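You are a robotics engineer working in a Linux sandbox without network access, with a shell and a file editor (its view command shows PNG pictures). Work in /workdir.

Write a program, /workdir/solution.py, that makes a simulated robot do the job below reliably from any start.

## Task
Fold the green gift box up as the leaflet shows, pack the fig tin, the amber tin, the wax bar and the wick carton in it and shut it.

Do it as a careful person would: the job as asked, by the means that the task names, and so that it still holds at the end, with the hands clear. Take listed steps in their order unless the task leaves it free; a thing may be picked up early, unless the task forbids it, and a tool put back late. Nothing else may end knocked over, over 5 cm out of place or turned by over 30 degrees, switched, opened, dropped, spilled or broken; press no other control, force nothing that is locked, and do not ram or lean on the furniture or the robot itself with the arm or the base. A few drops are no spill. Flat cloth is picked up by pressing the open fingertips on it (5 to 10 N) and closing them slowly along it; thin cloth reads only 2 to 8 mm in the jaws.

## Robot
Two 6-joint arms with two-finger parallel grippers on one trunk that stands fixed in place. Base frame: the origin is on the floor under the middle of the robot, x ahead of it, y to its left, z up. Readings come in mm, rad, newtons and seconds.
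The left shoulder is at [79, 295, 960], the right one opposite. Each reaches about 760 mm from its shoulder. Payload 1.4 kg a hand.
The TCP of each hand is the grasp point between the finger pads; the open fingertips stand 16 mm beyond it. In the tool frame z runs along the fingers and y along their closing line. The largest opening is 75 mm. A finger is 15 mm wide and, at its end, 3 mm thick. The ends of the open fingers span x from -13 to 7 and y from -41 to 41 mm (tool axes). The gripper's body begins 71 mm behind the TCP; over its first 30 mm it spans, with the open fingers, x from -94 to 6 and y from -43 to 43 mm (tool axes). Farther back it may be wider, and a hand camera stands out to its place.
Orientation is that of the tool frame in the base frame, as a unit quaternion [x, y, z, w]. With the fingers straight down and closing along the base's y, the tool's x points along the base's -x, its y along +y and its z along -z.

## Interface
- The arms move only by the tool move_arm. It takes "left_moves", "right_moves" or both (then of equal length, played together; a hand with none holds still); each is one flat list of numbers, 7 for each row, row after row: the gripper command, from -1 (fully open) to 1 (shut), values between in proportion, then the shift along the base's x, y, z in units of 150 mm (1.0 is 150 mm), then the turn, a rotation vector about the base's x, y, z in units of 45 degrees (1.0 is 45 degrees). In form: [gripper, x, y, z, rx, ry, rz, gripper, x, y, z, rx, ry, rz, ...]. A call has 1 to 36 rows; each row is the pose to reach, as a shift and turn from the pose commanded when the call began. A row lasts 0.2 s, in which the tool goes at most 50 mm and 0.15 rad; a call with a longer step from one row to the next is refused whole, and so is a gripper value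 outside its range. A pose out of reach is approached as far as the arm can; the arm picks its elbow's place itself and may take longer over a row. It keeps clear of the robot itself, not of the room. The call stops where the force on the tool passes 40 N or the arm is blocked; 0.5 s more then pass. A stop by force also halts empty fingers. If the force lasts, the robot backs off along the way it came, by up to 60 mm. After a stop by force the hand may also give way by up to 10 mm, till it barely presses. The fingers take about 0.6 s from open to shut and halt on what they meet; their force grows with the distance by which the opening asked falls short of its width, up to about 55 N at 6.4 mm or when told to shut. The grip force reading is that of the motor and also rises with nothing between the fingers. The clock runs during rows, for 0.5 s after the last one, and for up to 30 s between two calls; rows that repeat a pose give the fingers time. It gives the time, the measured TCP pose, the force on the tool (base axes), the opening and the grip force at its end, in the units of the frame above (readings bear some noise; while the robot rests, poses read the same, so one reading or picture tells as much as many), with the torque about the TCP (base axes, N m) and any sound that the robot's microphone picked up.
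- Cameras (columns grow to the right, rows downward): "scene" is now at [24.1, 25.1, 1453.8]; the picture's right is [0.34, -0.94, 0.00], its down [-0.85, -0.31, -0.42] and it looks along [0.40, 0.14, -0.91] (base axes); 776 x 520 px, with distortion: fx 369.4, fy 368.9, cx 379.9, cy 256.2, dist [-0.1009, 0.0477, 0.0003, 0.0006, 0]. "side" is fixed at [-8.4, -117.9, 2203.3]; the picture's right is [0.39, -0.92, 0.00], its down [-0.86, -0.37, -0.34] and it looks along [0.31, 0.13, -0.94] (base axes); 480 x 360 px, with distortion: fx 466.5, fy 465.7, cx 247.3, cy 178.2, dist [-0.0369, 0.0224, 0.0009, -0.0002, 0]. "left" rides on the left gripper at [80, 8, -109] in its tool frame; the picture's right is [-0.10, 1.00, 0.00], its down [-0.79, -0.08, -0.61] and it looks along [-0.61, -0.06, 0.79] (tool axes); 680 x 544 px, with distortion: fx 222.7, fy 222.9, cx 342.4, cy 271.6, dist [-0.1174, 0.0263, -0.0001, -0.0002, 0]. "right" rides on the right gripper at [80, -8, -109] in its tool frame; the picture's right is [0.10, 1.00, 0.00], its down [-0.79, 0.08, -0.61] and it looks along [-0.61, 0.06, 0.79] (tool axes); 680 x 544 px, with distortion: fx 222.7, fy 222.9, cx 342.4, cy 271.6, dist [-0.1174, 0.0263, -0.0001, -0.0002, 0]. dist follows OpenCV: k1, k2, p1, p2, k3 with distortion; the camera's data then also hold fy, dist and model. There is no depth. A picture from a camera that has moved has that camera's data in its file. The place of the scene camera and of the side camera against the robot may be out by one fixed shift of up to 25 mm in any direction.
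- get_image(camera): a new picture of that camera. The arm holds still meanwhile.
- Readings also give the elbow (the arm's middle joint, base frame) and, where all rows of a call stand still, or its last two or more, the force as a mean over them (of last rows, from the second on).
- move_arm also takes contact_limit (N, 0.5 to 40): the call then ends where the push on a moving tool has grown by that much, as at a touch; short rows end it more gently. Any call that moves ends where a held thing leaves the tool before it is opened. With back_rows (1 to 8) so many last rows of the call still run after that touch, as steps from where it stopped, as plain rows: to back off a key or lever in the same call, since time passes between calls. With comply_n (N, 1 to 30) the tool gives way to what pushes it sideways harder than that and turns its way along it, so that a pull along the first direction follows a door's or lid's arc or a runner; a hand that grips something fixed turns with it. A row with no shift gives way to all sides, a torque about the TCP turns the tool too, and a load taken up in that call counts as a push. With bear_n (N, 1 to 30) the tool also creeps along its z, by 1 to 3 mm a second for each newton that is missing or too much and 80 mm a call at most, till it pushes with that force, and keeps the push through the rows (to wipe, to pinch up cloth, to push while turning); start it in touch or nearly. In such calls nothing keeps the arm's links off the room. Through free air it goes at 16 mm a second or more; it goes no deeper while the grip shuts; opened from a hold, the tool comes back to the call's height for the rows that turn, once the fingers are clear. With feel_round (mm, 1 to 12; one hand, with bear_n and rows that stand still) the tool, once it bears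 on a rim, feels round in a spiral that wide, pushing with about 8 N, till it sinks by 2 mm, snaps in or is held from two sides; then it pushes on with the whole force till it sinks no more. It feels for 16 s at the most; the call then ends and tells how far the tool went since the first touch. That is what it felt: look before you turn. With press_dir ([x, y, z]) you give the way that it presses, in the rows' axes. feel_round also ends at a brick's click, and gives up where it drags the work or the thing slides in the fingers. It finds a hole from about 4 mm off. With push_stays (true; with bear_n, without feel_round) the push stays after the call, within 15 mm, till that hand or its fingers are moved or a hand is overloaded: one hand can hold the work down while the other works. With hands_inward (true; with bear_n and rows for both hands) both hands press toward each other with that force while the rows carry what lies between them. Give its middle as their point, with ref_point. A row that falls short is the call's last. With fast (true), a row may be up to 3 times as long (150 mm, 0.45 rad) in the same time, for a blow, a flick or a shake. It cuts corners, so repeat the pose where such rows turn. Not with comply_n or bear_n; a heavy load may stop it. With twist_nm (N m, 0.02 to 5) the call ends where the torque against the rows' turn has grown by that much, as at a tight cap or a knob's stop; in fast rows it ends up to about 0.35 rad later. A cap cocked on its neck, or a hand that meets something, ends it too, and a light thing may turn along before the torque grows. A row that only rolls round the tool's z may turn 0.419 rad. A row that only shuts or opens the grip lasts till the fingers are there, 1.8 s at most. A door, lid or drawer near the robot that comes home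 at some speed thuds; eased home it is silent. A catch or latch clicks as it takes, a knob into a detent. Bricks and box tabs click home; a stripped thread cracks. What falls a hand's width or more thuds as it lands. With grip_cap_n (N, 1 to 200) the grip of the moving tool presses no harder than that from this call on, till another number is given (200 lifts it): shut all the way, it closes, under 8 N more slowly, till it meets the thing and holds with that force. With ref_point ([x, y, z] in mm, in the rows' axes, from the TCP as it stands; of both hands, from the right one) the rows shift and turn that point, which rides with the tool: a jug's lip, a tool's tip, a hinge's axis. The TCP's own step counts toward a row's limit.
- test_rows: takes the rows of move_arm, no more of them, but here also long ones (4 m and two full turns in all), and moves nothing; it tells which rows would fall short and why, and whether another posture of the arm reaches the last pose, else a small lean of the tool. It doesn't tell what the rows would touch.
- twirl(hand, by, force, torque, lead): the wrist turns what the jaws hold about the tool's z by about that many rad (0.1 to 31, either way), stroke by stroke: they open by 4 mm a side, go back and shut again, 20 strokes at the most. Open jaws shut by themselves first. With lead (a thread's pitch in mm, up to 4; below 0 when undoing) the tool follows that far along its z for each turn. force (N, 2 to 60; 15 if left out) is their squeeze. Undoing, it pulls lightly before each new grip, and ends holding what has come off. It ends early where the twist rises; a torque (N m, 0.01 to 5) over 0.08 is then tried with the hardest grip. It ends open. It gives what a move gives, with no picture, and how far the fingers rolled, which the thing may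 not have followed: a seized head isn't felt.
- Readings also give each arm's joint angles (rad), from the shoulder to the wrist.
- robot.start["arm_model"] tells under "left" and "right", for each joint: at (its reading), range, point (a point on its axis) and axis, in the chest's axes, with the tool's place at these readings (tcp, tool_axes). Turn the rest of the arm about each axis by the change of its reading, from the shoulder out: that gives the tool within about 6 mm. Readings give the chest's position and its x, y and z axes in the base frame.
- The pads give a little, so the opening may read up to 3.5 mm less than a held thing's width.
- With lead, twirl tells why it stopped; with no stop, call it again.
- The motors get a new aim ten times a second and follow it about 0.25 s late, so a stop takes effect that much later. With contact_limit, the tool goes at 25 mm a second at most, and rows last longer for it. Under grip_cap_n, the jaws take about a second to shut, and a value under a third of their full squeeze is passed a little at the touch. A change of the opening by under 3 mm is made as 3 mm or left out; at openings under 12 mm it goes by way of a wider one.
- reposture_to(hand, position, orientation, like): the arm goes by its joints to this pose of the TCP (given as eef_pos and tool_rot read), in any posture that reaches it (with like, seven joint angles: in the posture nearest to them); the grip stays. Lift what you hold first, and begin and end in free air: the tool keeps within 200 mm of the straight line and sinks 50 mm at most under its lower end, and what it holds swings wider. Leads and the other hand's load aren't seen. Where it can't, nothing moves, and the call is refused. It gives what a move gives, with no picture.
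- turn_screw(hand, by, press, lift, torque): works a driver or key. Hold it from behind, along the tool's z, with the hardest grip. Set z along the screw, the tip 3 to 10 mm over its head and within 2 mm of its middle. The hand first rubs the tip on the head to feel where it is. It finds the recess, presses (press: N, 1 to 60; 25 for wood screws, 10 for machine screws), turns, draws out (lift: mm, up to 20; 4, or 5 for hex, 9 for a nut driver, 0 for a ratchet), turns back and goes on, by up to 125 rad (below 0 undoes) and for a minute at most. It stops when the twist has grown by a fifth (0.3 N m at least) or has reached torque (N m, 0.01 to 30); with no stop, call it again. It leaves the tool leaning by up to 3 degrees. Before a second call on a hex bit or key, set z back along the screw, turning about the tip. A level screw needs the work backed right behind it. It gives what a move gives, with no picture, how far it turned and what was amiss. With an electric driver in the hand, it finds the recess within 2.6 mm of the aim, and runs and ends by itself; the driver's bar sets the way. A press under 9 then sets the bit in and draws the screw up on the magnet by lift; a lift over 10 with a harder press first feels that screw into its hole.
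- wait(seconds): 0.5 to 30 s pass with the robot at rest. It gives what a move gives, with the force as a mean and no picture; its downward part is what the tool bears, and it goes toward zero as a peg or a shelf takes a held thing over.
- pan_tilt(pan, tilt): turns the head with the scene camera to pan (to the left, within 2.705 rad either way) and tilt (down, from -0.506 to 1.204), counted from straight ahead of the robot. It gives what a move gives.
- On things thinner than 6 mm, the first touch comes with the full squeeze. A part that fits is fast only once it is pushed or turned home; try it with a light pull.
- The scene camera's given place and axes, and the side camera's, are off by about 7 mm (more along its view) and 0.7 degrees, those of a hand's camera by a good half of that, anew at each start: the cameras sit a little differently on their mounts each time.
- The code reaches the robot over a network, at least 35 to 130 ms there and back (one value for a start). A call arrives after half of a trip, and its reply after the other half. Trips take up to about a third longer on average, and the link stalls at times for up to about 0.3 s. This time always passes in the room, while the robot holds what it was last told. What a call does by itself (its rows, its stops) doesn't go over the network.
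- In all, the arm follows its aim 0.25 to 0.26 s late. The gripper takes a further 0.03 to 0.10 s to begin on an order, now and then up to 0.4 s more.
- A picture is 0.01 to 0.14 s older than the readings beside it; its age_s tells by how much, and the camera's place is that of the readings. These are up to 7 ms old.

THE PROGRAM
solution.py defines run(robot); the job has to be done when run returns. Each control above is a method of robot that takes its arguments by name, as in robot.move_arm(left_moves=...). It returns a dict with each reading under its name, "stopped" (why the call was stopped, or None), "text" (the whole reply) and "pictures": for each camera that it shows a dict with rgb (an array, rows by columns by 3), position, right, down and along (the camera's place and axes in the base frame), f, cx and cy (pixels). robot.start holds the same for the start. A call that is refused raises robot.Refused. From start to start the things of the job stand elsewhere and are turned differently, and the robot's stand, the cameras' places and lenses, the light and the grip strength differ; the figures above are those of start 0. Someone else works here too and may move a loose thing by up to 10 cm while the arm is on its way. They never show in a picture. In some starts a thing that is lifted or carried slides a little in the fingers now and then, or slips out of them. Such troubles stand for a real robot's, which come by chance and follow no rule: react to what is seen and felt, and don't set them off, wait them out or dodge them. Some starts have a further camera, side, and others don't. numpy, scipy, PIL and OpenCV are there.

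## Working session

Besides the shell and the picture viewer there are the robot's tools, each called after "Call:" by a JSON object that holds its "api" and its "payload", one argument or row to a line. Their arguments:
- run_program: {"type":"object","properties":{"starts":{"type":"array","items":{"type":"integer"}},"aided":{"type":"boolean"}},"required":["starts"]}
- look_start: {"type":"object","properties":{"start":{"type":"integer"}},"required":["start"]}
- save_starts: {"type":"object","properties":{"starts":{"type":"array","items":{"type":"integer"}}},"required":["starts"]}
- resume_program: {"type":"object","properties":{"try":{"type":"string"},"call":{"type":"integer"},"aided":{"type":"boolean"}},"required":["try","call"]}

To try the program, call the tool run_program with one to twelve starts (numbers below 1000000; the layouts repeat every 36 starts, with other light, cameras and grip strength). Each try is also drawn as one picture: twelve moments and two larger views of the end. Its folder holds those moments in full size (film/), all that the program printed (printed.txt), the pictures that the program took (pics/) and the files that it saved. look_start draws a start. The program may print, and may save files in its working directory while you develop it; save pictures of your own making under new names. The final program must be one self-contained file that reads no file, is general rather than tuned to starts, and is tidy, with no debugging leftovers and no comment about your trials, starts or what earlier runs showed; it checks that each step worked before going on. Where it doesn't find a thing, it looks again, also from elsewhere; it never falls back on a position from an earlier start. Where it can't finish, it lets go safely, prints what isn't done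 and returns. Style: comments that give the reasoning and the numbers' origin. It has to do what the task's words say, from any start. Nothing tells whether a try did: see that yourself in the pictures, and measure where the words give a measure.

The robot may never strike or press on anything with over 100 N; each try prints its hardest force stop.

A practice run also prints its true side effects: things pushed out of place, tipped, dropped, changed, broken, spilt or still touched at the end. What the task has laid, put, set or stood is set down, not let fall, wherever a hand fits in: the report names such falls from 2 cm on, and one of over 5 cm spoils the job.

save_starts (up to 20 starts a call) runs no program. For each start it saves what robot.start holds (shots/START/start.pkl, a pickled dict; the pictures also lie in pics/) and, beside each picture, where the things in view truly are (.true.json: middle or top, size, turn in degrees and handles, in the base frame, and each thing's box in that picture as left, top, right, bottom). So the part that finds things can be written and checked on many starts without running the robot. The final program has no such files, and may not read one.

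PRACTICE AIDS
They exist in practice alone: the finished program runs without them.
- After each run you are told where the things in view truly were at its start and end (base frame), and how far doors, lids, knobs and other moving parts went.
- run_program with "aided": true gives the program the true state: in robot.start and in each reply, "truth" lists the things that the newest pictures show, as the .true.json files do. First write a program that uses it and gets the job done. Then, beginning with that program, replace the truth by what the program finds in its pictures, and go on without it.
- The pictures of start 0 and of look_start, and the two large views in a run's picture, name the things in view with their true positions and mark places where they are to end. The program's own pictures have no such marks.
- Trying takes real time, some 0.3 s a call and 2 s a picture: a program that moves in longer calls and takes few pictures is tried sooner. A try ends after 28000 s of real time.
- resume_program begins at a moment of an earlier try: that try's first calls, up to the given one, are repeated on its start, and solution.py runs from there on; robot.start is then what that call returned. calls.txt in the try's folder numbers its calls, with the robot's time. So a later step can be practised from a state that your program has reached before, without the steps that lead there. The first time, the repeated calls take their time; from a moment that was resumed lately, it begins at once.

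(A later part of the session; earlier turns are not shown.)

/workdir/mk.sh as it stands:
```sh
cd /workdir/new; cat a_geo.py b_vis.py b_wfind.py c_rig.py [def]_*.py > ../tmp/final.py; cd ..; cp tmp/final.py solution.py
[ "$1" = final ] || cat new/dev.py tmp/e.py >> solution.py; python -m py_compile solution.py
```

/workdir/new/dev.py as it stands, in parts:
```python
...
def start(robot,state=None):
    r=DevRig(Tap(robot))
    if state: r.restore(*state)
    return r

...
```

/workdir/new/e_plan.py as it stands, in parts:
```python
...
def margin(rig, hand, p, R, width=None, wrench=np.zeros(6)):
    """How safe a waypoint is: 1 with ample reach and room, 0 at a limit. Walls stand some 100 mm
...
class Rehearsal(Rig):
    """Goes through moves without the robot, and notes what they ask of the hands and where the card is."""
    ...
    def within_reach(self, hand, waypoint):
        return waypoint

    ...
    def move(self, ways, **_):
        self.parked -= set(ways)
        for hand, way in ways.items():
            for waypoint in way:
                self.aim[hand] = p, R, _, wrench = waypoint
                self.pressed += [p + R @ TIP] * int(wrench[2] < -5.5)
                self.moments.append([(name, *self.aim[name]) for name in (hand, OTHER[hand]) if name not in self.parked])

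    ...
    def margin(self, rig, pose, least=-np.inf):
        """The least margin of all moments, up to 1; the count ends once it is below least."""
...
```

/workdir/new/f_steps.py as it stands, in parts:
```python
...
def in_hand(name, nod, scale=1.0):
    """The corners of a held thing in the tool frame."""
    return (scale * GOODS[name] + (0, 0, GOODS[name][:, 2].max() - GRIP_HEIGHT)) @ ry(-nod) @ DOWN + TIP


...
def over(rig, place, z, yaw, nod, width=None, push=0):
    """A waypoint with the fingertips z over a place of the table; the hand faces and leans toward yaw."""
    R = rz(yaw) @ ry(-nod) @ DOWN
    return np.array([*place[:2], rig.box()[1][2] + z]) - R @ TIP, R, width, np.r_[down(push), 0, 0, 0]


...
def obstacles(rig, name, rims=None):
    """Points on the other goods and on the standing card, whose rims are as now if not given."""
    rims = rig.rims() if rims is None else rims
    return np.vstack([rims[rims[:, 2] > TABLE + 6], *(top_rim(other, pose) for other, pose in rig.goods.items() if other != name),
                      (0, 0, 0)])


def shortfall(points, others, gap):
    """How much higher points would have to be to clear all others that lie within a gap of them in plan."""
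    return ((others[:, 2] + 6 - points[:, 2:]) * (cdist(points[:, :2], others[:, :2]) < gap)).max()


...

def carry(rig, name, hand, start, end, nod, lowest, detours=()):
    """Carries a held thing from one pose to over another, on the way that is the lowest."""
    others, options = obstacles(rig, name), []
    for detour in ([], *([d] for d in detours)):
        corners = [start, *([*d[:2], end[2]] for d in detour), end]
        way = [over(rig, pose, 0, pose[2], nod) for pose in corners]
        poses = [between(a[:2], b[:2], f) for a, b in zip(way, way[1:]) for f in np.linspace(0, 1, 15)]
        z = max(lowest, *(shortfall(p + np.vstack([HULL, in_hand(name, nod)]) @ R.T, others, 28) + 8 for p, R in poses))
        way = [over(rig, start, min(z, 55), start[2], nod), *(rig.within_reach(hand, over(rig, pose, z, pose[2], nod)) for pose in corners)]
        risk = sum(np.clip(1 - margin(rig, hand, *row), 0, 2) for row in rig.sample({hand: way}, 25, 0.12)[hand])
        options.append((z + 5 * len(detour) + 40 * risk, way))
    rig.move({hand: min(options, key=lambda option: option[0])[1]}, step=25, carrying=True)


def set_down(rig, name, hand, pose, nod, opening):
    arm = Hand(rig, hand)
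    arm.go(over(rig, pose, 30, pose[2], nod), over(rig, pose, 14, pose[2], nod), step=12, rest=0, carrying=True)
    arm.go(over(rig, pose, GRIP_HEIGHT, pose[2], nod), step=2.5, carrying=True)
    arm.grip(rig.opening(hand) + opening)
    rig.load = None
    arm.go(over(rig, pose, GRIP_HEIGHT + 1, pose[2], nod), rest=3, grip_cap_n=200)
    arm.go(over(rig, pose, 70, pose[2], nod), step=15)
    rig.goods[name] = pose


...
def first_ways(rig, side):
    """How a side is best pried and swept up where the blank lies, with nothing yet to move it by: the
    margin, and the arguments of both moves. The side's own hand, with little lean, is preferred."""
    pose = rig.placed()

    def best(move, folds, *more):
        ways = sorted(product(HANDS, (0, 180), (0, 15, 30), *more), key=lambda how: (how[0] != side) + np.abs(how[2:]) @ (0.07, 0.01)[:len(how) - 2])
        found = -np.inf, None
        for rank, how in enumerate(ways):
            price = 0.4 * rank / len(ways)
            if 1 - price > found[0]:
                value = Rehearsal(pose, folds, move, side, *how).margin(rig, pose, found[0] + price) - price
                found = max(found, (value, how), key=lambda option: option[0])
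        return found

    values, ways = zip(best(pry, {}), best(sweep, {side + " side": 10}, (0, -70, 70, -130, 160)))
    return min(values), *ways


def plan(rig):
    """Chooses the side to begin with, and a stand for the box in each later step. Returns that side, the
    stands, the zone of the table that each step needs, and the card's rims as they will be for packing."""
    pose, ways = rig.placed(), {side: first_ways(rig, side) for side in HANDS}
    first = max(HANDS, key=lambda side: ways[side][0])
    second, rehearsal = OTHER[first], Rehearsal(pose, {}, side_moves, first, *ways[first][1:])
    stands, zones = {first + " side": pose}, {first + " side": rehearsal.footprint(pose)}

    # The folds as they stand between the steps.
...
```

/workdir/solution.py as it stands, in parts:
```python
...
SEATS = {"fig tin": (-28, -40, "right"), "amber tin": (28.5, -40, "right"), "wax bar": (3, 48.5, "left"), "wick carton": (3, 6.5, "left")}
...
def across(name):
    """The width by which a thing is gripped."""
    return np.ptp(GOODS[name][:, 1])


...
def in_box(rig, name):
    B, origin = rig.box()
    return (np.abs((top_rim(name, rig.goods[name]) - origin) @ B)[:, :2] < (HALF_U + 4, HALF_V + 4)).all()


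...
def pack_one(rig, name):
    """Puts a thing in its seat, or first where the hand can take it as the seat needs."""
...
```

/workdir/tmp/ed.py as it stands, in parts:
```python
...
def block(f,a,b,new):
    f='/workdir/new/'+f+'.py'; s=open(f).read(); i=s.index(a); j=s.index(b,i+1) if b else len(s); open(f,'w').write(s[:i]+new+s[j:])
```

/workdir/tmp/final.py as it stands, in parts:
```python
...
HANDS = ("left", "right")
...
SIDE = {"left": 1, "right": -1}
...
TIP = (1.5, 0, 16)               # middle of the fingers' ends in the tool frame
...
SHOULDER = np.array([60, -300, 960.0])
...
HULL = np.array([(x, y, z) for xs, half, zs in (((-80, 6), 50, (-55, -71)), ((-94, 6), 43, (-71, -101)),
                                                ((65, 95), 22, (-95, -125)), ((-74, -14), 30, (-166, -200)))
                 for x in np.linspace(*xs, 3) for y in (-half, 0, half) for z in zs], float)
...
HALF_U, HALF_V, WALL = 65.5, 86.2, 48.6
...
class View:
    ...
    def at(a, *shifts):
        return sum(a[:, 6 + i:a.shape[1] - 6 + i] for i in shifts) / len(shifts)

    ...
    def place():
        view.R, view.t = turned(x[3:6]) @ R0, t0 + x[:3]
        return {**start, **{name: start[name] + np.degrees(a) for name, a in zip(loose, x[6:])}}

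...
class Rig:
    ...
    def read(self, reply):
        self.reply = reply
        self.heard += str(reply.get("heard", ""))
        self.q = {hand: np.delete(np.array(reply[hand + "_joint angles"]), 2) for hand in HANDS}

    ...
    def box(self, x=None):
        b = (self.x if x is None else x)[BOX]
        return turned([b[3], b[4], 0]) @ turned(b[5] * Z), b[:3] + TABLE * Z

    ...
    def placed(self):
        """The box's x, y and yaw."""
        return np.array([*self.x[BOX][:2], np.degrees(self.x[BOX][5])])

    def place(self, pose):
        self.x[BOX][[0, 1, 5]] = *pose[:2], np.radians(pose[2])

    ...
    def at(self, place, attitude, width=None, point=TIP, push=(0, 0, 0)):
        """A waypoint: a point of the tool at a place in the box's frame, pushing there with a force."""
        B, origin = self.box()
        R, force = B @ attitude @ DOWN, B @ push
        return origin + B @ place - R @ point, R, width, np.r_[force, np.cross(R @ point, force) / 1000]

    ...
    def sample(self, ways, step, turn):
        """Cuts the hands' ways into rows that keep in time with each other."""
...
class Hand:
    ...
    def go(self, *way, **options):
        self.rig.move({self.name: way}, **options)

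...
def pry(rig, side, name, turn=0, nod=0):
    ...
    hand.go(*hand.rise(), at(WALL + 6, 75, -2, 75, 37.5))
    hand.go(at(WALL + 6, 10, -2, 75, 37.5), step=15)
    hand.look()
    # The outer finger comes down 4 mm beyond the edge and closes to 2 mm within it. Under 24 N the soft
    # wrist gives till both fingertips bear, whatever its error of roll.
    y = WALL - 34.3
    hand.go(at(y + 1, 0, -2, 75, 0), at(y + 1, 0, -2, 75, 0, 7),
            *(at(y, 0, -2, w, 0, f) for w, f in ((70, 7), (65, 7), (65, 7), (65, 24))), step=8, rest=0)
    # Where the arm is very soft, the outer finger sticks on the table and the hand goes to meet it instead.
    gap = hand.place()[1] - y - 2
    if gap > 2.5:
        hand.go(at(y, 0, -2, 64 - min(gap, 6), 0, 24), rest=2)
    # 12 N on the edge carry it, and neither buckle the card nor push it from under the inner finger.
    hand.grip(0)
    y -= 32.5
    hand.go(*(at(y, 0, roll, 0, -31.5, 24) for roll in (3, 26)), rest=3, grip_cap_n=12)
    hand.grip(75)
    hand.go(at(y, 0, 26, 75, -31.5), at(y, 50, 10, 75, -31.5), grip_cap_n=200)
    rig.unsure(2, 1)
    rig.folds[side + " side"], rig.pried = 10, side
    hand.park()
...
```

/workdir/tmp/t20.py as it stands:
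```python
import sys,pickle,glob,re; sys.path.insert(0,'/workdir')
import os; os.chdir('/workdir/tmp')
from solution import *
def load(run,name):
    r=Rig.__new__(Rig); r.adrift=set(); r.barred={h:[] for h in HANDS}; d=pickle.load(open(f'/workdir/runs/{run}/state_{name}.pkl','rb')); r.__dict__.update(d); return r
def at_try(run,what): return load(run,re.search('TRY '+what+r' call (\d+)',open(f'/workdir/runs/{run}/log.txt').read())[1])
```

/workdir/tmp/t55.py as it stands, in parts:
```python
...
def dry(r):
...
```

```bash
cd /workdir && cp -r new old5 && python - <<'E'
import sys; sys.path.insert(0,'tmp'); from ed import *
block('f_steps','def carry(','def set_down(','''def carry(rig, name, hand, start, end, nod, lowest, detours=()):
    """Carries a held thing from one pose to over another, on the way that is the lowest."""
    others, body, options = obstacles(rig, name), np.vstack([HULL, in_hand(name, nod)]), []
    for detour in ([], *([d] for d in detours)):
        corners, z = [start, *([*d[:2], end[2]] for d in detour), end], lowest
        # The higher the way, the more its corners may be drawn in for reach, so each height is checked anew.
        for _ in range(5):
            way = [over(rig, start, min(z, 55), start[2], nod), *(rig.within_reach(hand, over(rig, pose, z, pose[2], nod)) for pose in corners),
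                   over(rig, end, lowest, end[2], nod)]
            rows = rig.sample({hand: way}, 25, 0.12)[hand]
            heights = [(p + R @ TIP - rig.box()[1])[2] for p, R, *_ in rows]
            lack = max([shortfall(p + body @ R.T - 8 * Z, others, 28) for (p, R, *_), h in zip(rows, heights) if h > z - 12], default=0)
            if lack < 1:
                break
            z += lack
        touch = sum(shortfall(p + body @ R.T, others, 10) > 0 for (p, R, *_), h in zip(rows, heights) if h > 50)
        risk = sum(np.clip(1 - margin(rig, hand, *row), 0, 2) for row in rows)
        options.append((z + 5 * len(detour) + 40 * risk + 200 * touch, way))
    rig.move({hand: min(options, key=lambda option: option[0])[1]}, step=25, carrying=True)


''')
block('f_steps','    pose = rig.placed()\n\n    def best(move','def plan(rig)','''    pose, (B, origin) = rig.placed(), rig.box()

    def soft(hand):
        """Along the line to its shoulder an arm gives so easily that it cannot drive a finger against the card's edge."""
        reach = (origin + SIDE[side] * HALF_V * B[:, 1] - SHOULDER * (1, -SIDE[hand], 1))[:2]
        return abs(reach @ B[:2, 1]) > 0.87 * np.linalg.norm(reach)

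    def best(move, folds, *more):
        ways = sorted(product(HANDS, (0, 180), (0, 15, 30), *more), key=lambda how: (how[0] != side) + np.abs(how[2:]) @ (0.07, 0.01)[:len(how) - 2])
        found = -np.inf, None
        for rank, how in enumerate(ways):
            price = 0.4 * rank / len(ways) + 0.6 * (move is pry and soft(how[0]))
            if 1 - price > found[0]:
                value = Rehearsal(pose, folds, move, side, *how).margin(rig, pose, found[0] + price) - price
                found = max(found, (value, how), key=lambda option: option[0])
        return found

    values, ways = zip(best(pry, {}), best(sweep, {side + " side": 10}, (0, -70, 70, -130, 160)))
    return min(values), *ways


''')
sub('d_moves','''    # Where the arm is very soft, the outer finger sticks on the table and the hand goes to meet it instead.
    gap = hand.place()[1] - y - 2
    if gap > 2.5:
        hand.go(at(y, 0, -2, 64 - min(gap, 6), 0, 24), rest=2)
''','')
E
sh mk.sh; cat > tmp/t61.py <<'E'
from t20 import *
for run in open('/workdir/tmp/lay.txt').read().split()+['125_start106','125_start217']:
    try: r=load(run,'survey')
    except Exception as e: print(run,e); continue
    pose=r.placed(); B,o=r.box()
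    w={s:first_ways(r,s) for s in HANDS}; f=max(w,key=lambda s:w[s][0])
    h=w[f][1][0]; d=(o+SIDE[f]*HALF_V*B[:,1]-SHOULDER*(1,-SIDE[h],1))[:2]
    print(run,pose.round(),r.first,'->',f,'%.2f'%w[f][0],w[f][1:],'rad %.2f'%(abs(d@B[:2,1])/np.linalg.norm(d)))
E
cd tmp; time python t61.py
```

```text
121_start36 [460 68 -49] right -> right 0.93 (('left', 0, 0), ('right', 0, 0, 0)) rad 0.14
121_start44 [395 -120 -12] right -> right 1.00 (('right', 0, 0), ('right', 0, 0, 0)) rad 0.48
121_start45 [314 -10 12] right -> right 1.00 (('right', 0, 0), ('right', 0, 0, 0)) rad 0.42
121_start46 [456 73 13] left -> left 0.99 (('left', 0, 0), ('left', 0, 0, -70)) rad 0.55
121_start47 [364 70 -12] right -> right 0.93 (('left', 0, 0), ('right', 0, 0, 0)) rad 0.58
122_start48 [301 3 9] right -> right 1.00 (('right', 0, 0), ('right', 0, 0, 0)) rad 0.52
122_start49 [384 -28 2] left -> left 1.00 (('left', 0, 0), ('left', 0, 0, 0)) rad 0.64
123_start50 [355 -105 19] right -> right 1.00 (('right', 0, 0), ('right', 0, 0, 0)) rad 0.01
121_start51 [321 52 2] left -> left 1.00 (('left', 0, 0), ('left', 0, 0, 0)) rad 0.57
122_start52 [296 -5 15] right -> right 1.00 (('right', 0, 0), ('right', 0, 0, 0)) rad 0.42
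122_start53 [422 48 -23] left -> left 0.95 (('left', 0, 0), ('left', 0, 15, 0)) rad 0.01
122_start54 [374 68 -4] left -> left 0.68 (('left', 0, 0), ('left', 0, 0, 0)) rad 0.35
122_start55 [347 44 -16] left -> left 1.00 (('left', 0, 0), ('left', 0, 0, 0)) rad 0.23
122_start56 [318 39 -17] left -> left 1.00 (('left', 0, 0), ('left', 0, 0, 0)) rad 0.26
123_start58 [305 32 -6] left -> left 1.00 (('left', 0, 0), ('left', 0, 0, 0)) rad 0.49
123_start59 [366 79 -19] left -> left 1.00 (('left', 0, 0), ('left', 0, 0, 0)) rad 0.06
123_start60 [443 -9 -1] left -> left 0.87 (('left', 0, 15), ('left', 0, 0, 0)) rad 0.48
123_start61 [495 -52 -28] right -> right 0.87 (('right', 0, 15), ('right', 0, 0, -70)) rad 0.78
123_start62 [364 -30 -11] left -> left 1.00 (('left', 0, 0), ('left', 0, 0, 0)) rad 0.44
123_start63 [428 53 -15] left -> left 1.00 (('left', 0, 0), ('left', 0, 0, 0)) rad 0.13
123_start64 [342 -5 3] left -> left 1.00 (('left', 0, 0), ('left', 0, 0, 0)) rad 0.67
123_start65 [398 -76 -17] right -> right 1.00 (('right', 0, 0), ('right', 0, 0, 0)) rad 0.66
124_start67 [277 98 -4] left -> left -0.23 (('left', 0, 0), ('left', 0, 0, 70)) rad 0.40
121_start68 [348 81 -18] left -> left 1.00 (('left', 0, 0), ('left', 0, 0, 0)) rad 0.10
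124_start70 [464 -109 -76] right -> right 0.67 (('left', 0, 30), ('left', 0, 15, 70)) rad 0.39
124_start71 [466 83 -31] left -> left 0.84 (('left', 0, 15), ('left', 0, 30, 0)) rad 0.23
124_start74 [450 -43 19] right -> right 0.45 (('right', 0, 0), ('right', 0, 15, 0)) rad 0.07
124_start75 [462 -116 -5] right -> right 0.99 (('right', 0, 0), ('right', 0, 0, -70)) rad 0.32
124_start76 [316 -28 22] right -> right 1.00 (('right', 0, 0), ('right', 0, 0, 0)) rad 0.20
124_start77 [383 -0 1] left -> left 1.00 (('left', 0, 0), ('left', 0, 0, 0)) rad 0.58
124_start78 [459 46 -7] left -> left 0.89 (('left', 0, 0), ('left', 0, 0, 0)) rad 0.26
124_start79 [327 43 3] left -> left 1.00 (('left', 0, 0), ('left', 0, 0, 0)) rad 0.59
124_start141 [364 87 -10] left -> left 1.00 (('left', 0, 0), ('left', 0, 0, 0)) rad 0.20
124_start181 [505 137 -178] right -> right 0.75 (('left', 180, 0), ('left', 180, 15, 70)) rad 0.20
125_start106 [465 -111 -76] right -> right 0.67 (('left', 0, 30), ('left', 0, 15, 70)) rad 0.39
125_start217 [505 137 -179] right -> right 0.75 (('left', 180, 0), ('left', 180, 15, 70)) rad 0.19
real	0m8.200s
user	0m8.199s
sys	0m0.054s
```

```bash
cd /workdir/tmp && cat > t62.py <<'E'
from t55 import *
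import solution as S
def dry2(r,name):
    dry(r); mv0=r.move
    def mv(ways,**k):
        if k.get('carrying') and k.get('step')==25:
            for h,way in ways.items():
                print('   carry',h,[tuple((w[0]+w[1]@TIP-r.box()[1]*(0,0,1)).round().astype(int).tolist()) for w in way], 'min margin %.1f'%min(margin(r,h,*x) for x in r.sample({h:way},25,.12)[h]))
        mv0(ways,**k)
    r.move=mv
for run in sys.argv[1:]:
    for name in SEATS:
        try: r=at_try(run,'pack the %s 0'%name)
        except Exception as e: continue
        dry2(r,name); r.opening=lambda h: across(name); print(run,name,r.placed().round(),r.goods[name].round()); t=time.time()
        try: pack_one(r,name)
        except Exception as e: print('  EXC',repr(e))
        print('   %.0fs'%(time.time()-t),in_box(r,name))
E
python t62.py 125_start217 124_start181 125_start80 125_start93 125_start142 125_start102 2>&1 | cut -c1-220; grep -n "call 37[0-9]\|^37[0-9]\|^38[0-9]" ../runs/125_start217/calls.txt | head -0
```

```text
125_start217 fig tin [425 27 -89] [598 -262 4]
   carry right [(598, -262, 55), (598, -262, 124), (374, 37, 124), (374, 37, 70)] min margin 0.9
   0s True
125_start217 amber tin [420 21 -77] [601 -180 154]
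   carry right [(601, -180, 55), (587, -183, 131), (388, 84, 131), (388, 84, 70)] min margin 0.9
   0s True
125_start80 fig tin [362 20 -88] [522 -279 -5]
   carry right [(522, -279, 55), (522, -279, 70), (514, -36, 70), (322, 47, 70), (322, 47, 70)] min margin 1.6
   0s True
125_start80 amber tin [361 18 -88] [262 -340 88]
   carry right [(262, -340, 55), (262, -340, 116), (213, -47, 116), (322, -11, 116), (322, -11, 70)] min margin 1.3
   0s True
125_start80 wax bar [362 18 -88] [521 119 105]
   carry left [(521, 119, 55), (521, 119, 70), (410, 16, 70), (410, 16, 70)] min margin 1.4
   0s True
125_start80 wick carton [362 17 -88] [255 282 75]
   carry left [(255, 282, 55), (255, 282, 70), (368, 15, 70), (368, 15, 70)] min margin 1.4
   0s True
125_start93 fig tin [325 36 -83] [241 -225 134]
   carry right [(241, -225, 55), (241, -225, 107), (331, 59, 107), (331, 59, 70)] min margin 0.6
   0s True
125_start93 amber tin [374 38 -82] [347 -302 88]
   carry right [(347, -302, 55), (347, -302, 121), (284, 6, 121), (284, 6, 70)] min margin 2.0
   0s True
125_start93 wax bar [318 43 -82] [258 322 74]
   carry left [(258, 322, 55), (258, 322, 72), (366, 47, 72), (366, 47, 70)] min margin 1.1
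   0s True
125_start93 wick carton [318 42 -82] [440 300 105]
   carry left [(440, 300, 55), (440, 300, 70), (325, 40, 70), (325, 40, 70)] min margin 3.1
   0s True
125_start142 fig tin [370 -2 -88] [258 -337 91]
   carry right [(258, -337, 55), (258, -337, 109), (221, -7, 109), (330, 25, 109), (330, 25, 70)] min margin 1.5
   0s True
125_start142 amber tin [370 -2 -88] [320 -401 47]
   carry right [(320, -401, 55), (320, -401, 122), (331, -32, 122), (331, -32, 70)] min margin 2.2
   0s True
125_start142 wax bar [370 -2 -88] [459 260 75]
   carry left [(459, 260, 55), (459, 260, 74), (418, -3, 74), (418, -3, 70)] min margin 3.7
   0s True
125_start142 wick carton [370 -2 -88] [259 282 75]
   carry left [(259, 282, 55), (259, 282, 70), (376, -5, 70), (376, -5, 70)] min margin 1.4
   0s True
125_start102 fig tin [341 39 -76] [239 -244 111]
   carry right [(239, -244, 55), (239, -244, 110), (295, 57, 110), (295, 57, 70)] min margin 1.2
   0s True
125_start102 amber tin [341 38 -76] [320 -302 145]
   carry right [(320, -302, 55), (320, -302, 114), (210, -56, 114), (309, 1, 114), (309, 1, 70)] min margin 1.0
   0s True
125_start102 wax bar [341 38 -76] [309 345 50]
   carry left [(309, 345, 55), (309, 345, 70), (389, 47, 70), (389, 47, 70)] min margin 1.7
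   0s True
125_start102 wick carton [341 38 -76] [519 339 134]
   carry left [(519, 339, 55), (519, 339, 70), (348, 36, 70), (348, 36, 70)] min margin 1.5
   0s True
```

Call:
{"api": "run_program", "payload": {
  "starts": [178,214,253,289],
  "aided": true
}}

```text
start 178: the program ran to its end; ended at 885 s after 446 calls; force stops 0; side effects: none; picture: runs/126_start178/film.png
truly, at the start (base frame, mm): green gift box middle [458.0, -110.0, 741.0], turned -166.0 degrees; fig tin middle [257.0, -336.0, 749.0], turned 17.0 degrees; green gift box inside top [459.0, -112.0, 742.0], turned -166.0 degrees; amber tin middle [258.0, -132.0, 749.0], turned 160.0 degrees; wax bar middle [351.0, 177.0, 749.0], turned -89.0 degrees; wick carton middle [291.0, 57.0, 749.0], turned -150.0 degrees; green gift box right back ear middle [373.0, -224.0, 741.0], turned to 0.0 degrees (shut 90.0, open 0.0); green gift box right side middle [351.0, -137.0, 741.0], turned to -0.0 degrees (shut 90.0, open 0.0); green gift box right lid wing middle [404.0, -308.0, 741.0], turned to 0.0 degrees (shut 90.0, open 0.0); green gift box back wall middle [480.0, -198.0, 741.0], turned to -0.0 degrees (shut 90.0, open 0.0); green gift box right front ear middle [329.0, -48.0, 741.0], turned to -0.0 degrees (shut 90.0, open 0.0); green gift box lid middle [501.0, -281.0, 741.0], turned to -0.0 degrees (shut 90.0, open 0.0); green gift box inner wall middle [423.0, 29.0, 741.0], turned to -0.0 degrees (shut 90.0, open 0.0); green gift box wall top middle [430.0, 3.0, 741.0], turned to -0.0 degrees (shut 90.0, open 0.0); green gift box front wall middle [436.0, -23.0, 741.0], turned to -0.0 degrees (shut 90.0, open 0.0); green gift box lid flap middle [521.0,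 -359.0, 741.0], turned to 0.0 degrees (shut 90.0, open 0.0)
truly, at the end (base frame, mm): green gift box middle [342.0, 22.0, 741.0], turned -179.0 degrees; fig tin middle [302.0, 46.0, 752.0], turned 27.0 degrees; green gift box inside top [342.0, 21.0, 742.0], turned -179.0 degrees; amber tin middle [303.0, -11.0, 752.0], turned 25.0 degrees; wax bar middle [390.0, 22.0, 751.0], turned 91.0 degrees; wick carton middle [348.0, 22.0, 751.0], turned -90.0 degrees; green gift box wall top middle [342.0, 85.0, 790.0], turned to 86.8 degrees (shut 90.0, open 0.0); green gift box front wall middle [342.0, 88.0, 766.0], turned to 89.4 degrees (shut 90.0, open 0.0); green gift box inner wall middle [342.0, 82.0, 766.0], turned to 92.4 degrees (shut 90.0, open 0.0); green gift box lid flap middle [342.0, 78.0, 765.0], turned to 85.4 degrees (shut 90.0, open 0.0); green gift box left front ear middle [399.0, 86.0, 766.0], turned to 89.6 degrees (shut 90.0, open 0.0); green gift box right front ear middle [285.0, 84.0, 765.0], turned to 89.6 degrees (shut 90.0, open 0.0); green gift box back wall middle [343.0, -45.0, 766.0], turned to 87.6 degrees (shut 90.0, open 0.0); green gift box left back ear middle [403.0, -40.0, 766.0], turned to 89.8 degrees (shut 90.0, open 0.0); green gift box right back ear middle [284.0, -41.0, 765.0], turned to 90.1 degrees (shut 90.0, open 0.0); green gift box lid middle [342.0, 16.0, 788.0], turned to 94.4 degrees (shut 90.0, open 0.0)
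truly, parts that move: green gift box right back ear turns from 90 (shut) to 0 (open) degrees: 0 at the start, -16.1 to 171.5 on the way, 90.1 at the end; green gift box right side turns from 90 (shut) to 0 (open) degrees: -0 at the start, -0 to 145.8 on the way, 91.5 at the end; green gift box right lid wing turns from 90 (shut) to 0 (open) degrees: 0 at the start, -0.1 to 172 on the way, 94.1 at the end; green gift box back wall turns from 90 (shut) to 0 (open) degrees: -0 at the start, -0.5 to 90.6 on the way, 87.6 at the end; green gift box right front ear turns from 90 (shut) to 0 (open) degrees: -0 at the start, -15.8 to 170.8 on the way, 89.6 at the end; green gift box lid turns from 90 (shut) to 0 (open) degrees: -0 at the start, -1.8 to 94.4 on the way, 94.4 at the end; green gift box inner wall turns from 90 (shut) to 0 (open) degrees: -0 at the start, -0 to 110.6 on the way, 92.4 at the end; green gift box wall top turns from 90 (shut) to 0 (open) degrees: -0 at the start, -0 to 99.2 on the way, 86.8 at the end
put the amber tin aside: the amber tin is not where it was

start 214: the program ran to its end; ended at 860 s after 439 calls; force stops 0; side effects: none; picture: runs/126_start214/film.png
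truly, at the start (base frame, mm): green gift box middle [458.0, -110.0, 741.0], turned -166.0 degrees; fig tin middle [257.0, -336.0, 749.0], turned 17.0 degrees; green gift box inside top [459.0, -112.0, 742.0], turned -166.0 degrees; amber tin middle [258.0, -132.0, 749.0], turned 160.0 degrees; wax bar middle [351.0, 177.0, 749.0], turned -89.0 degrees; wick carton middle [291.0, 57.0, 749.0], turned -150.0 degrees; green gift box right back ear middle [373.0, -224.0, 741.0], turned to 0.0 degrees (shut 90.0, open 0.0); green gift box right side middle [351.0, -137.0, 741.0], turned to -0.0 degrees (shut 90.0, open 0.0); green gift box inner wall middle [423.0, 29.0, 741.0], turned to -0.0 degrees (shut 90.0, open 0.0); green gift box right lid wing middle [404.0, -308.0, 741.0], turned to 0.0 degrees (shut 90.0, open 0.0); green gift box right front ear middle [329.0, -48.0, 741.0], turned to -0.0 degrees (shut 90.0, open 0.0); green gift box wall top middle [430.0, 3.0, 741.0], turned to -0.0 degrees (shut 90.0, open 0.0); green gift box back wall middle [480.0, -198.0, 741.0], turned to -0.0 degrees (shut 90.0, open 0.0); green gift box front wall middle [436.0, -23.0, 741.0], turned to -0.0 degrees (shut 90.0, open 0.0); green gift box lid middle [501.0, -281.0, 741.0], turned to -0.0 degrees (shut 90.0, open 0.0); green gift box left front ear middle [543.0, 6.0, 741.0], turned to -0.0 degrees (shut 90.0, open 0.0)
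truly, at the end (base frame, mm): green gift box middle [345.0, 21.0, 741.0], turned -179.0 degrees; fig tin middle [303.0, 44.0, 752.0], turned 27.0 degrees; green gift box inside top [345.0, 19.0, 742.0], turned -179.0 degrees; amber tin middle [305.0, -11.0, 752.0], turned 26.0 degrees; wax bar middle [394.0, 20.0, 751.0], turned 91.0 degrees; wick carton middle [350.0, 21.0, 751.0], turned 92.0 degrees; green gift box wall top middle [343.0, 84.0, 790.0], turned to 87.9 degrees (shut 90.0, open 0.0); green gift box front wall middle [343.0, 87.0, 766.0], turned to 89.4 degrees (shut 90.0, open 0.0); green gift box inner wall middle [343.0, 80.0, 766.0], turned to 91.2 degrees (shut 90.0, open 0.0); green gift box lid flap middle [344.0, 77.0, 768.0], turned to 86.5 degrees (shut 90.0, open 0.0); green gift box left front ear middle [400.0, 85.0, 765.0], turned to 89.6 degrees (shut 90.0, open 0.0); green gift box right front ear middle [287.0, 82.0, 765.0], turned to 89.6 degrees (shut 90.0, open 0.0); green gift box back wall middle [346.0, -46.0, 766.0], turned to 87.6 degrees (shut 90.0, open 0.0); green gift box left back ear middle [406.0, -40.0, 765.0], turned to 90.0 degrees (shut 90.0, open 0.0); green gift box right back ear middle [287.0, -43.0, 765.0], turned to 90.1 degrees (shut 90.0, open 0.0); green gift box lid middle [345.0, 14.0, 789.0], turned to 93.3 degrees (shut 90.0, open 0.0)
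truly, parts that move: green gift box right back ear turns from 90 (shut) to 0 (open) degrees: 0 at the start, -5.8 to 169.7 on the way, 90.1 at the end; green gift box right side turns from 90 (shut) to 0 (open) degrees: -0 at the start, -0 to 140.6 on the way, 90.8 at the end; green gift box inner wall turns from 90 (shut) to 0 (open) degrees: -0 at the start, -0 to 109.2 on the way, 91.2 at the end; green gift box right lid wing turns from 90 (shut) to 0 (open) degrees: 0 at the start, 0 to 172 on the way, 94 at the end; green gift box right front ear turns from 90 (shut) to 0 (open) degrees: -0 at the start, -5.6 to 169.5 on the way, 89.6 at the end; green gift box wall top turns from 90 (shut) to 0 (open) degrees: -0 at the start, -0 to 100.9 on the way, 87.9 at the end; green gift box back wall turns from 90 (shut) to 0 (open) degrees: -0 at the start, -0.1 to 90.6 on the way, 87.6 at the end; green gift box front wall turns from 90 (shut) to 0 (open) degrees: -0 at the start, -0.9 to 90.6 on the way, 89.4 at the end

start 253: the program ran to its end; ended at 905 s after 487 calls; force stops 0; side effects: none; picture: runs/126_start253/film.png
truly, at the start (base frame, mm): green gift box middle [501.0, 145.0, 741.0], turned 93.0 degrees; fig tin middle [377.0, -121.0, 749.0], turned 73.0 degrees; green gift box inside top [499.0, 145.0, 742.0], turned 93.0 degrees; amber tin middle [640.0, -79.0, 749.0], turned 173.0 degrees; wax bar middle [594.0, 451.0, 749.0], turned 24.0 degrees; wick carton middle [465.0, 368.0, 749.0], turned -61.0 degrees; green gift box right back ear middle [406.0, 251.0, 741.0], turned to 0.0 degrees (shut 90.0, open 0.0); green gift box right lid wing middle [317.0, 237.0, 741.0], turned to 0.0 degrees (shut 90.0,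 open 0.0); green gift box right side middle [495.0, 256.0, 741.0], turned to -0.0 degrees (shut 90.0, open 0.0); green gift box back wall middle [411.0, 141.0, 741.0], turned to 0.0 degrees (shut 90.0, open 0.0); green gift box lid middle [325.0, 137.0, 741.0], turned to -0.0 degrees (shut 90.0, open 0.0); green gift box lid flap middle [244.0, 133.0, 741.0], turned to -0.0 degrees (shut 90.0, open 0.0); green gift box right front ear middle [587.0, 260.0, 741.0], turned to -0.0 degrees (shut 90.0, open 0.0); green gift box left lid wing middle [327.0, 36.0, 741.0], turned to 0.0 degrees (shut 90.0, open 0.0); green gift box front wall middle [591.0, 150.0, 741.0], turned to -0.0 degrees (shut 90.0, open 0.0); green gift box left back ear middle [417.0, 31.0, 741.0], turned to 0.0 degrees (shut 90.0, open 0.0)
truly, at the end (base frame, mm): green gift box middle [383.0, 106.0, 741.0], turned -177.0 degrees; fig tin middle [342.0, 129.0, 752.0], turned 150.0 degrees; green gift box inside top [383.0, 105.0, 742.0], turned -177.0 degrees; amber tin middle [344.0, 75.0, 752.0], turned -84.0 degrees; wax bar middle [434.0, 112.0, 751.0], turned -87.0 degrees; wick carton middle [389.0, 104.0, 751.0], turned -87.0 degrees; green gift box wall top middle [380.0, 169.0, 790.0], turned to 87.4 degrees (shut 90.0, open 0.0); green gift box front wall middle [380.0, 172.0, 766.0], turned to 89.4 degrees (shut 90.0, open 0.0); green gift box inner wall middle [380.0, 166.0, 766.0], turned to 91.8 degrees (shut 90.0, open 0.0); green gift box lid flap middle [380.0, 162.0, 766.0], turned to 85.6 degrees (shut 90.0, open 0.0); green gift box left front ear middle [437.0, 172.0, 766.0], turned to 89.6 degrees (shut 90.0, open 0.0); green gift box lid middle [383.0, 100.0, 788.0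], turned to 94.2 degrees (shut 90.0, open 0.0); green gift box right lid wing middle [303.0, 98.0, 769.0], turned to 94.9 degrees (shut 90.0, open 0.0); green gift box right side middle [298.0, 102.0, 766.0], turned to 91.5 degrees (shut 90.0, open 0.0); green gift box left lid wing middle [464.0, 107.0, 769.0], turned to 94.4 degrees (shut 90.0, open 0.0); green gift box left side middle [469.0, 111.0, 766.0], turned to 89.6 degrees (shut 90.0, open 0.0)
truly, parts that move: green gift box right back ear turns from 90 (shut) to 0 (open) degrees: 0 at the start, -18.1 to 170.1 on the way, 90 at the end; green gift box right lid wing turns from 90 (shut) to 0 (open) degrees: 0 at the start, 0 to 172 on the way, 94.9 at the end; green gift box right side turns from 90 (shut) to 0 (open) degrees: -0 at the start, -0 to 146.8 on the way, 91.5 at the end; green gift box back wall turns from 90 (shut) to 0 (open) degrees: 0 at the start, -0.5 to 90.5 on the way, 87.6 at the end; green gift box lid turns from 90 (shut) to 0 (open) degrees: -0 at the start, -2.3 to 94.2 on the way, 94.2 at the end; green gift box lid flap turns from 90 (shut) to 0 (open) degrees: -0 at the start, -0 to 112.5 on the way, 85.6 at the end; green gift box right front ear turns from 90 (shut) to 0 (open) degrees: -0 at the start, -17.8 to 169.6 on the way, 89.6 at the end; green gift box left lid wing turns from 90 (shut) to 0 (open) degrees: 0 at the start, 0 to 172 on the way, 94.4 at the end
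put the amber tin aside: the amber tin is not where it was

start 289: the program ran to its end; ended at 210 s after 103 calls; force stops 0; side effects: none; picture: runs/126_start289/film.png
truly, at the start (base frame, mm): green gift box middle [501.0, 145.0, 741.0], turned 93.0 degrees; fig tin middle [377.0, -121.0, 749.0], turned 73.0 degrees; green gift box inside top [499.0, 145.0, 742.0], turned 93.0 degrees; amber tin middle [640.0, -79.0, 749.0], turned 173.0 degrees; wax bar middle [594.0, 451.0, 749.0], turned 24.0 degrees; wick carton middle [465.0, 368.0, 749.0], turned -61.0 degrees; slat thirty of the second blind middle [262.0, 755.0, 944.0], turned to 0.0 degrees (shut -45.0, open 35.0); slat twenty-nine of the second blind middle [262.0, 755.0, 989.0], turned to 0.0 degrees (shut -45.0, open 35.0); slat thirty-one of the second blind middle [262.0, 755.0, 899.0], turned to 0.0 degrees (shut -45.0, open 35.0); slat twenty-eight of the second blind middle [262.0, 755.0, 1035.0], turned to 0.0 degrees (shut -45.0, open 35.0); slat thirty-two of the second blind middle [262.0, 755.0, 854.0], turned to 0.0 degrees (shut -45.0, open 35.0); slat twenty-seven of the second blind middle [262.0, 755.0, 1080.0], turned to 0.0 degrees (shut -45.0, open 35.0); slat thirty-three of the second blind middle [262.0, 755.0, 809.0], turned to 0.0 degrees (shut -45.0, open 35.0); slat twenty-six of the second blind middle [262.0, 755.0, 1125.0], turned to 0.0 degrees (shut -45.0, open 35.0); slat thirty-four of the second blind middle [262.0, 755.0, 763.0], turned to 0.0 degrees (shut -45.0, open 35.0); slat twenty-five of the second blind middle [262.0, 755.0, 1170.0], turned to 0.0 degrees (shut -45.0, open 35.0)
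truly, at the end (base frame, mm): green gift box middle [471.0, 105.0, 741.0], turned 146.0 degrees; fig tin middle [603.0, -245.0, 749.0], turned 58.0 degrees; green gift box inside top [471.0, 104.0, 743.0], turned 146.0 degrees; amber tin middle [404.0, -252.0, 749.0], turned 158.0 degrees; wax bar middle [594.0, 451.0, 749.0], turned 24.0 degrees; wick carton middle [465.0, 368.0, 749.0], turned -61.0 degrees; green gift box right side middle [379.0, 167.0, 741.0], turned to 0.2 degrees (shut 90.0, open 0.0); green gift box right front ear middle [430.0, 243.0, 742.0], turned to 0.4 degrees (shut 90.0, open 0.0); green gift box lid flap middle [329.0, -108.0, 741.0], turned to -0.0 degrees (shut 90.0, open 0.0); green gift box right back ear middle [330.0, 92.0, 741.0], turned to 0.1 degrees (shut 90.0, open 0.0); green gift box left lid wing middle [456.0, -99.0, 741.0], turned to 0.0 degrees (shut 90.0, open 0.0); green gift box front wall middle [521.0, 180.0, 741.0], turned to 0.2 degrees (shut 90.0, open 0.0); green gift box lid middle [374.0, -41.0, 741.0], turned to 0.0 degrees (shut 90.0, open 0.0); green gift box wall top middle [536.0, 203.0, 741.0], turned to -0.0 degrees (shut 90.0, open 0.0); green gift box inner wall middle [551.0, 225.0, 742.0], turned to -0.0 degrees (shut 90.0, open 0.0); green gift box back wall middle [421.0, 30.0, 741.0], turned to -0.0 degrees (shut 90.0, open 0.0)
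truly, parts that move: slat thirty of the second blind turns from -45 (shut) to 35 (open) degrees: 0 at the start, 0 to 0 on the way, 0 at the end; slat twenty-nine of the second blind turns from -45 (shut) to 35 (open) degrees: 0 at the start, 0 to 0 on the way, 0 at the end; slat thirty-one of the second blind turns from -45 (shut) to 35 (open) degrees: 0 at the start, 0 to 0 on the way, 0 at the end; slat twenty-eight of the second blind turns from -45 (shut) to 35 (open) degrees: 0 at the start, 0 to 0 on the way, 0 at the end; slat thirty-two of the second blind turns from -45 (shut) to 35 (open) degrees: 0 at the start, 0 to 0 on the way, 0 at the end; slat twenty-seven of the second blind turns from -45 (shut) to 35 (open) degrees: 0 at the start, 0 to 0 on the way, 0 at the end; slat thirty-three of the second blind turns from -45 (shut) to 35 (open) degrees: 0 at the start, 0 to 0 on the way, 0 at the end; slat twenty-six of the second blind turns from -45 (shut) to 35 (open) degrees: 0 at the start, 0 to 0 on the way, 0 at the end
```

```bash
cd /workdir; cat runs/126_start289/printed.txt | head -20; sed -n '20,200p' runs/126_start289/log.txt | cut -c1-170 | tail -95
```

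```text
   sight 22 amber tin 0.93 [641 -91 173] off [-3 -6] z 749.0 tilt 0
   sight 22 wax bar 0.91 [606 442 22] off [8 -4] z 749.0 tilt 0
   sight 22 wick carton 0.95 [477 361 117] off [7 -1] z 749.0 tilt 0
SAVED survey at call 22
PLAN [340 -308] [724 264 -2] left [505 139 -179] [420   0   0] [420   0   0] [430   0   6] [420   0   0] [430   0  -6] [430  80 -82] [430  80 -82] [ 400   40 -122] [370  
TRY fold the left side 0 call 22
 . 23  l [-4 103 77] is [-5 105 84] F [-3 1 1] w75.1 g0  
 . 24  l [-4 103 12] is [-3 103 14] F [-0 1 1] w75.1 g0  
   look 25 l  126/128 [6 0 -1] box [508 137] -179 off [7 -8 0] -1.6  
 . 26  l [-4 101 1] is [3 99 -1] F [4 -3 26] w65.9 g1  
 . 27  l [-4 96 15] is [4 87 9] F [0 -2 23] w37.6 g0  ls=9
 . 28  l [-4 99 57] is [-3 101 59] F [9 -6 1] w74.7 g0  
 . 29  l [147 -91 114] is [147 -91 114] F [-3 -0 -0] w74.7 g0  
 . 30  l [-4 -15 15] is [-3 -16 15] F [-0 -0 1] w0.0 g44  
 . 31  l [-4 -15 1] is [1 -18 0] F [3 -3 16] w0.0 g44  
 . 32  r [-4 151 26] is [-4 151 29] F [-0 -1 1] w0.0 g39  
 . 33  r [-4 147 8] is [-3 149 7] F [4 3 1] w0.0 g39  
   look 34 r  101/117 [2 -2 1] box [509 136] -179 off [7 -8 0] -1.7 ls=9(9) 
 . 35  r [-4 130 2] is [-2 132 3] F [4 6 1] w0.0 g39  ls=11
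 . 36  r [-7 132 1] is [-4 132 8] F [5 4 -1] w0.0 g39  ls=15
 . 37  r [-7 130 7] is [-4 131 11] F [-1 2 -2] w0.0 g39  ls=19
 . 38  r [-7 127 13] is [-3 130 12] F [-0 5 -2] w0.0 g39  
 . 39  r [-7 124 19] is [-3 130 14] F [0 5 -3] w0.0 g39  ls=22
 . 40  r [-7 120 24] is [-4 128 19] F [-3 4 -4] w0.0 g39  ls=27
 . 41  r [-7 114 29] is [-4 124 23] F [1 8 -1] w0.0 g38  ls=33
 . 42  r [-4 106 34] is [-3 112 35] F [1 5 -0] w0.0 g39  ls=55
 . 43  r [-4 96 37] is [-1 91 41] F [4 5 1] w0.0 g39  ls=85
 . 44  r [-4 86 38] is [-1 83 41] F [5 6 1] w0.0 g39  ls=96
 . 45  r [-4 76 35] is [-2 75 36] F [4 5 2] w0.0 g39  ls=110
 . 46  r [-4 67 31] is [-0 68 29] F [5 5 2] w0.0 g39  ls=125
 . 47  r [-4 60 24] is [-0 62 25] F [7 7 4] w0.0 g38  lbe=-2 lfe=-2 ls=137
 . 48  r [-4 55 17] is [0 60 21] F [9 9 8] w0.0 g39  lbe=-10 lfe=-10 ls=141
 . 49  r [-4 53 12] is [-0 59 20] F [3 7 10] w0.0 g39  lbe=-18 lfe=-18 ls=144
 . 50  r [-4 53 12] is [0 59 18] F [-0 5 11] w0.0 g39  lbe=-24 lfe=-24 ls=146
 . 51  r [-4 53 12] is [0 58 17] F [5 8 12] w0.0 g39  lbe=-29 lfe=-29 ls=149
 . 52  r [-4 114 28] is [-2 115 22] F [-4 -3 -1] w0.0 g39  lbe=-11 lfe=-11 ls=85
 . 53  r [158 357 115] is [159 356 115] F [-3 -0 -0] w0.0 g39  
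 . 54  l [148 -91 115] is [148 -90 114] F [-2 1 -2] w0.0 g43  
   look 55 s  233/295  box [510 136] -178 off [8 -8 0] -1.3 ls=103(85) lbe=-18(-11) lfe=-1(-11) OFF
  => fold the left side True | ls=85 lbe=-11 lfe=-11
TRY put the fig tin aside 0 call 55
 . 56  r [141 258 55] is [142 258 53] F [1 1 1] w71.5 g0  
   sight 57 fig tin 0.96 [378 -125 1] off [-7 4] z 749.0 tilt 0
 . 58  r [139 257 12] is [141 256 12] F [-1 0 1] w71.5 g0  
 . 59  r [139 257 3] is [141 256 3] F [0 1 1] w71.5 g0  
 . 60  r [139 257 3] is [142 257 1] F [-0 0 1] w48.4 g12  
 . 61  r [-78 398 25] is [-79 399 24] F [7 0 -0] w48.4 g11  
 . 62  r [-78 398 14] is [-80 399 16] F [-5 -0 0] w48.4 g12  
 . 63  r [-78 398 3] is [-77 399 4] F [0 -0 1] w48.4 g11  
 . 64  r [-78 398 4] is [-77 399 3] F [3 0 0] w64.4 g0  
 . 65  r [-78 398 70] is [-77 399 64] F [-2 -0 -1] w64.4 g0  
   sight 66 fig tin 0.96 [602 -262 5] off [-9 -9] z 749.0 tilt 0
  => put the fig tin aside True | ls=85 lbe=-11 lfe=-11
TRY put the amber tin aside 0 call 66
 . 67  r [-124 231 55] is [-123 225 58] F [-0 0 1] w71.5 g0  
   sight 68 amber tin 0.98 [642 -91 -7] off [-7 -4] z 749.0 tilt 0
 . 69  r [-125 231 12] is [-122 227 14] F [-1 1 1] w71.5 g0  
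 . 70  r [-125 231 3] is [-121 229 3] F [4 0 2] w71.5 g0  
 . 71  r [-125 231 3] is [-122 229 4] F [2 0 2] w48.1 g15  
 . 72  r [122 392 25] is [125 394 24] F [-3 -2 -3] w48.1 g15  
 . 73  r [122 392 14] is [124 394 13] F [0 -1 2] w48.1 g15  
 . 74  r [122 392 3] is [125 395 3] F [0 -0 3] w48.1 g15  
 . 75  r [122 392 4] is [125 394 3] F [-1 -0 -1] w64.1 g0  
 . 76  r [122 392 70] is [122 394 69] F [-1 0 -3] w64.1 g0  
   sight 77 amber tin 0.97 [401 -262 153] off [-11 -1] z 749.0 tilt 0
  => put the amber tin aside True | ls=85 lbe=-11 lfe=-11
TRY fold the right side 0 call 77
 . 78  r [162 356 115] is [164 357 114] F [6 -1 -1] w64.1 g0  
 . 79  l [0 69 77] is [-1 72 77] F [5 -3 1] w40.3 g0  
   look 80 l  117/150 [1 -3 0] box [511 133] -179 off [9 -11 -0] -1.6 lfe=-1(-11) OFF
 . 81  l [-0 82 20] is [-1 84 20] F [2 -1 2] w40.3 g0  
 . 82  l [-0 82 20] is [-1 84 19] F [0 -1 1] w1.4 g57  ls=103 BOX[502 141 741 -177 0]
 . 83  l [-27 97 21] is [-25 96 21] F [4 -3 2] w1.4 g57  ls=90 BOX[484 120 741 -148 0]
 . 84  l [0 86 79] is [1 85 75] F [-1 -0 -3] w39.4 g0  ls=85
   look 85 l  130/138 [-1 1 -1] box [495 112] -149 off [11 -8 -0] -1.4 lfe=-4(-11) OFF
 . 86  l [60 -166 115] is [58 -166 115] F [-3 3 -0] w39.4 g0  
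 . 87  r [0 94 78] is [-0 96 79] F [8 1 -1] w39.4 g0  
   look 88 r  169/181 [-1 1 -1] box [494 112] -150 off [10 -8 -0] -1.7  
 . 89  r [-0 88 21] is [0 90 22] F [-1 -0 2] w39.4 g0  
 . 90  r [-0 88 21] is [1 89 20] F [-1 0 1] w1.4 g57  BOX[485 118 741 -148 0]
 . 91  r [-9 89 21] is [-8 88 21] F [6 0 1] w1.4 g57  ls=90 BOX[477 112 741 -135 0]
 . 92  r [0 86 79] is [2 85 74] F [-1 -0 -2] w39.4 g0  ls=85
   look 93 r  132/145 [2 1 -0] box [488 104] -137 off [11 -8 -0] -2.3  
 . 94  r [318 153 115] is [317 155 115] F [-4 2 -1] w39.4 g0  
 . 95  r [0 94 78] is [3 93 78] F [8 -2 -0] w39.4 g0  
   look 96 r  144/160 [-1 1 0] box [486 104] -137 off [9 -8 -0] -2.3  
 . 97  r [0 88 21] is [0 89 23] F [-0 0 2] w39.4 g0  
 . 98  r [0 88 21] is [0 88 20] F [-3 1 2] w1.6 g58  BOX[479 111 741 -135 0]
 . 99  r [-7 87 21] is [-7 86 21] F [3 -1 2] w1.6 g57  ls=90 BOX[471 105 741 -124 0]
 . 100  r [-0 86 79] is [3 87 76] F [0 -0 -2] w39.6 g0  ls=85
   look 101 r  130/144 [1 -1 -1] box [482 95] -126 off [11 -10 -0] -2.0  
 . 102  r [331 88 115] is [331 86 115] F [-3 2 -0] w39.6 g0  
END Unfinished the box could not be moved to where the hands can work on it

FINAL rw=0 rbe=0 f=-0 l=0 rs=0 bw=-0 rfe=0 fw=0 wt=-0 iw=-0 ls=85 lbe=-11 lw=0 lfe=-11 [216 305 8] [333 144 8] [-356 -92 8] [-215 -152 8] calls 103 292s
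```

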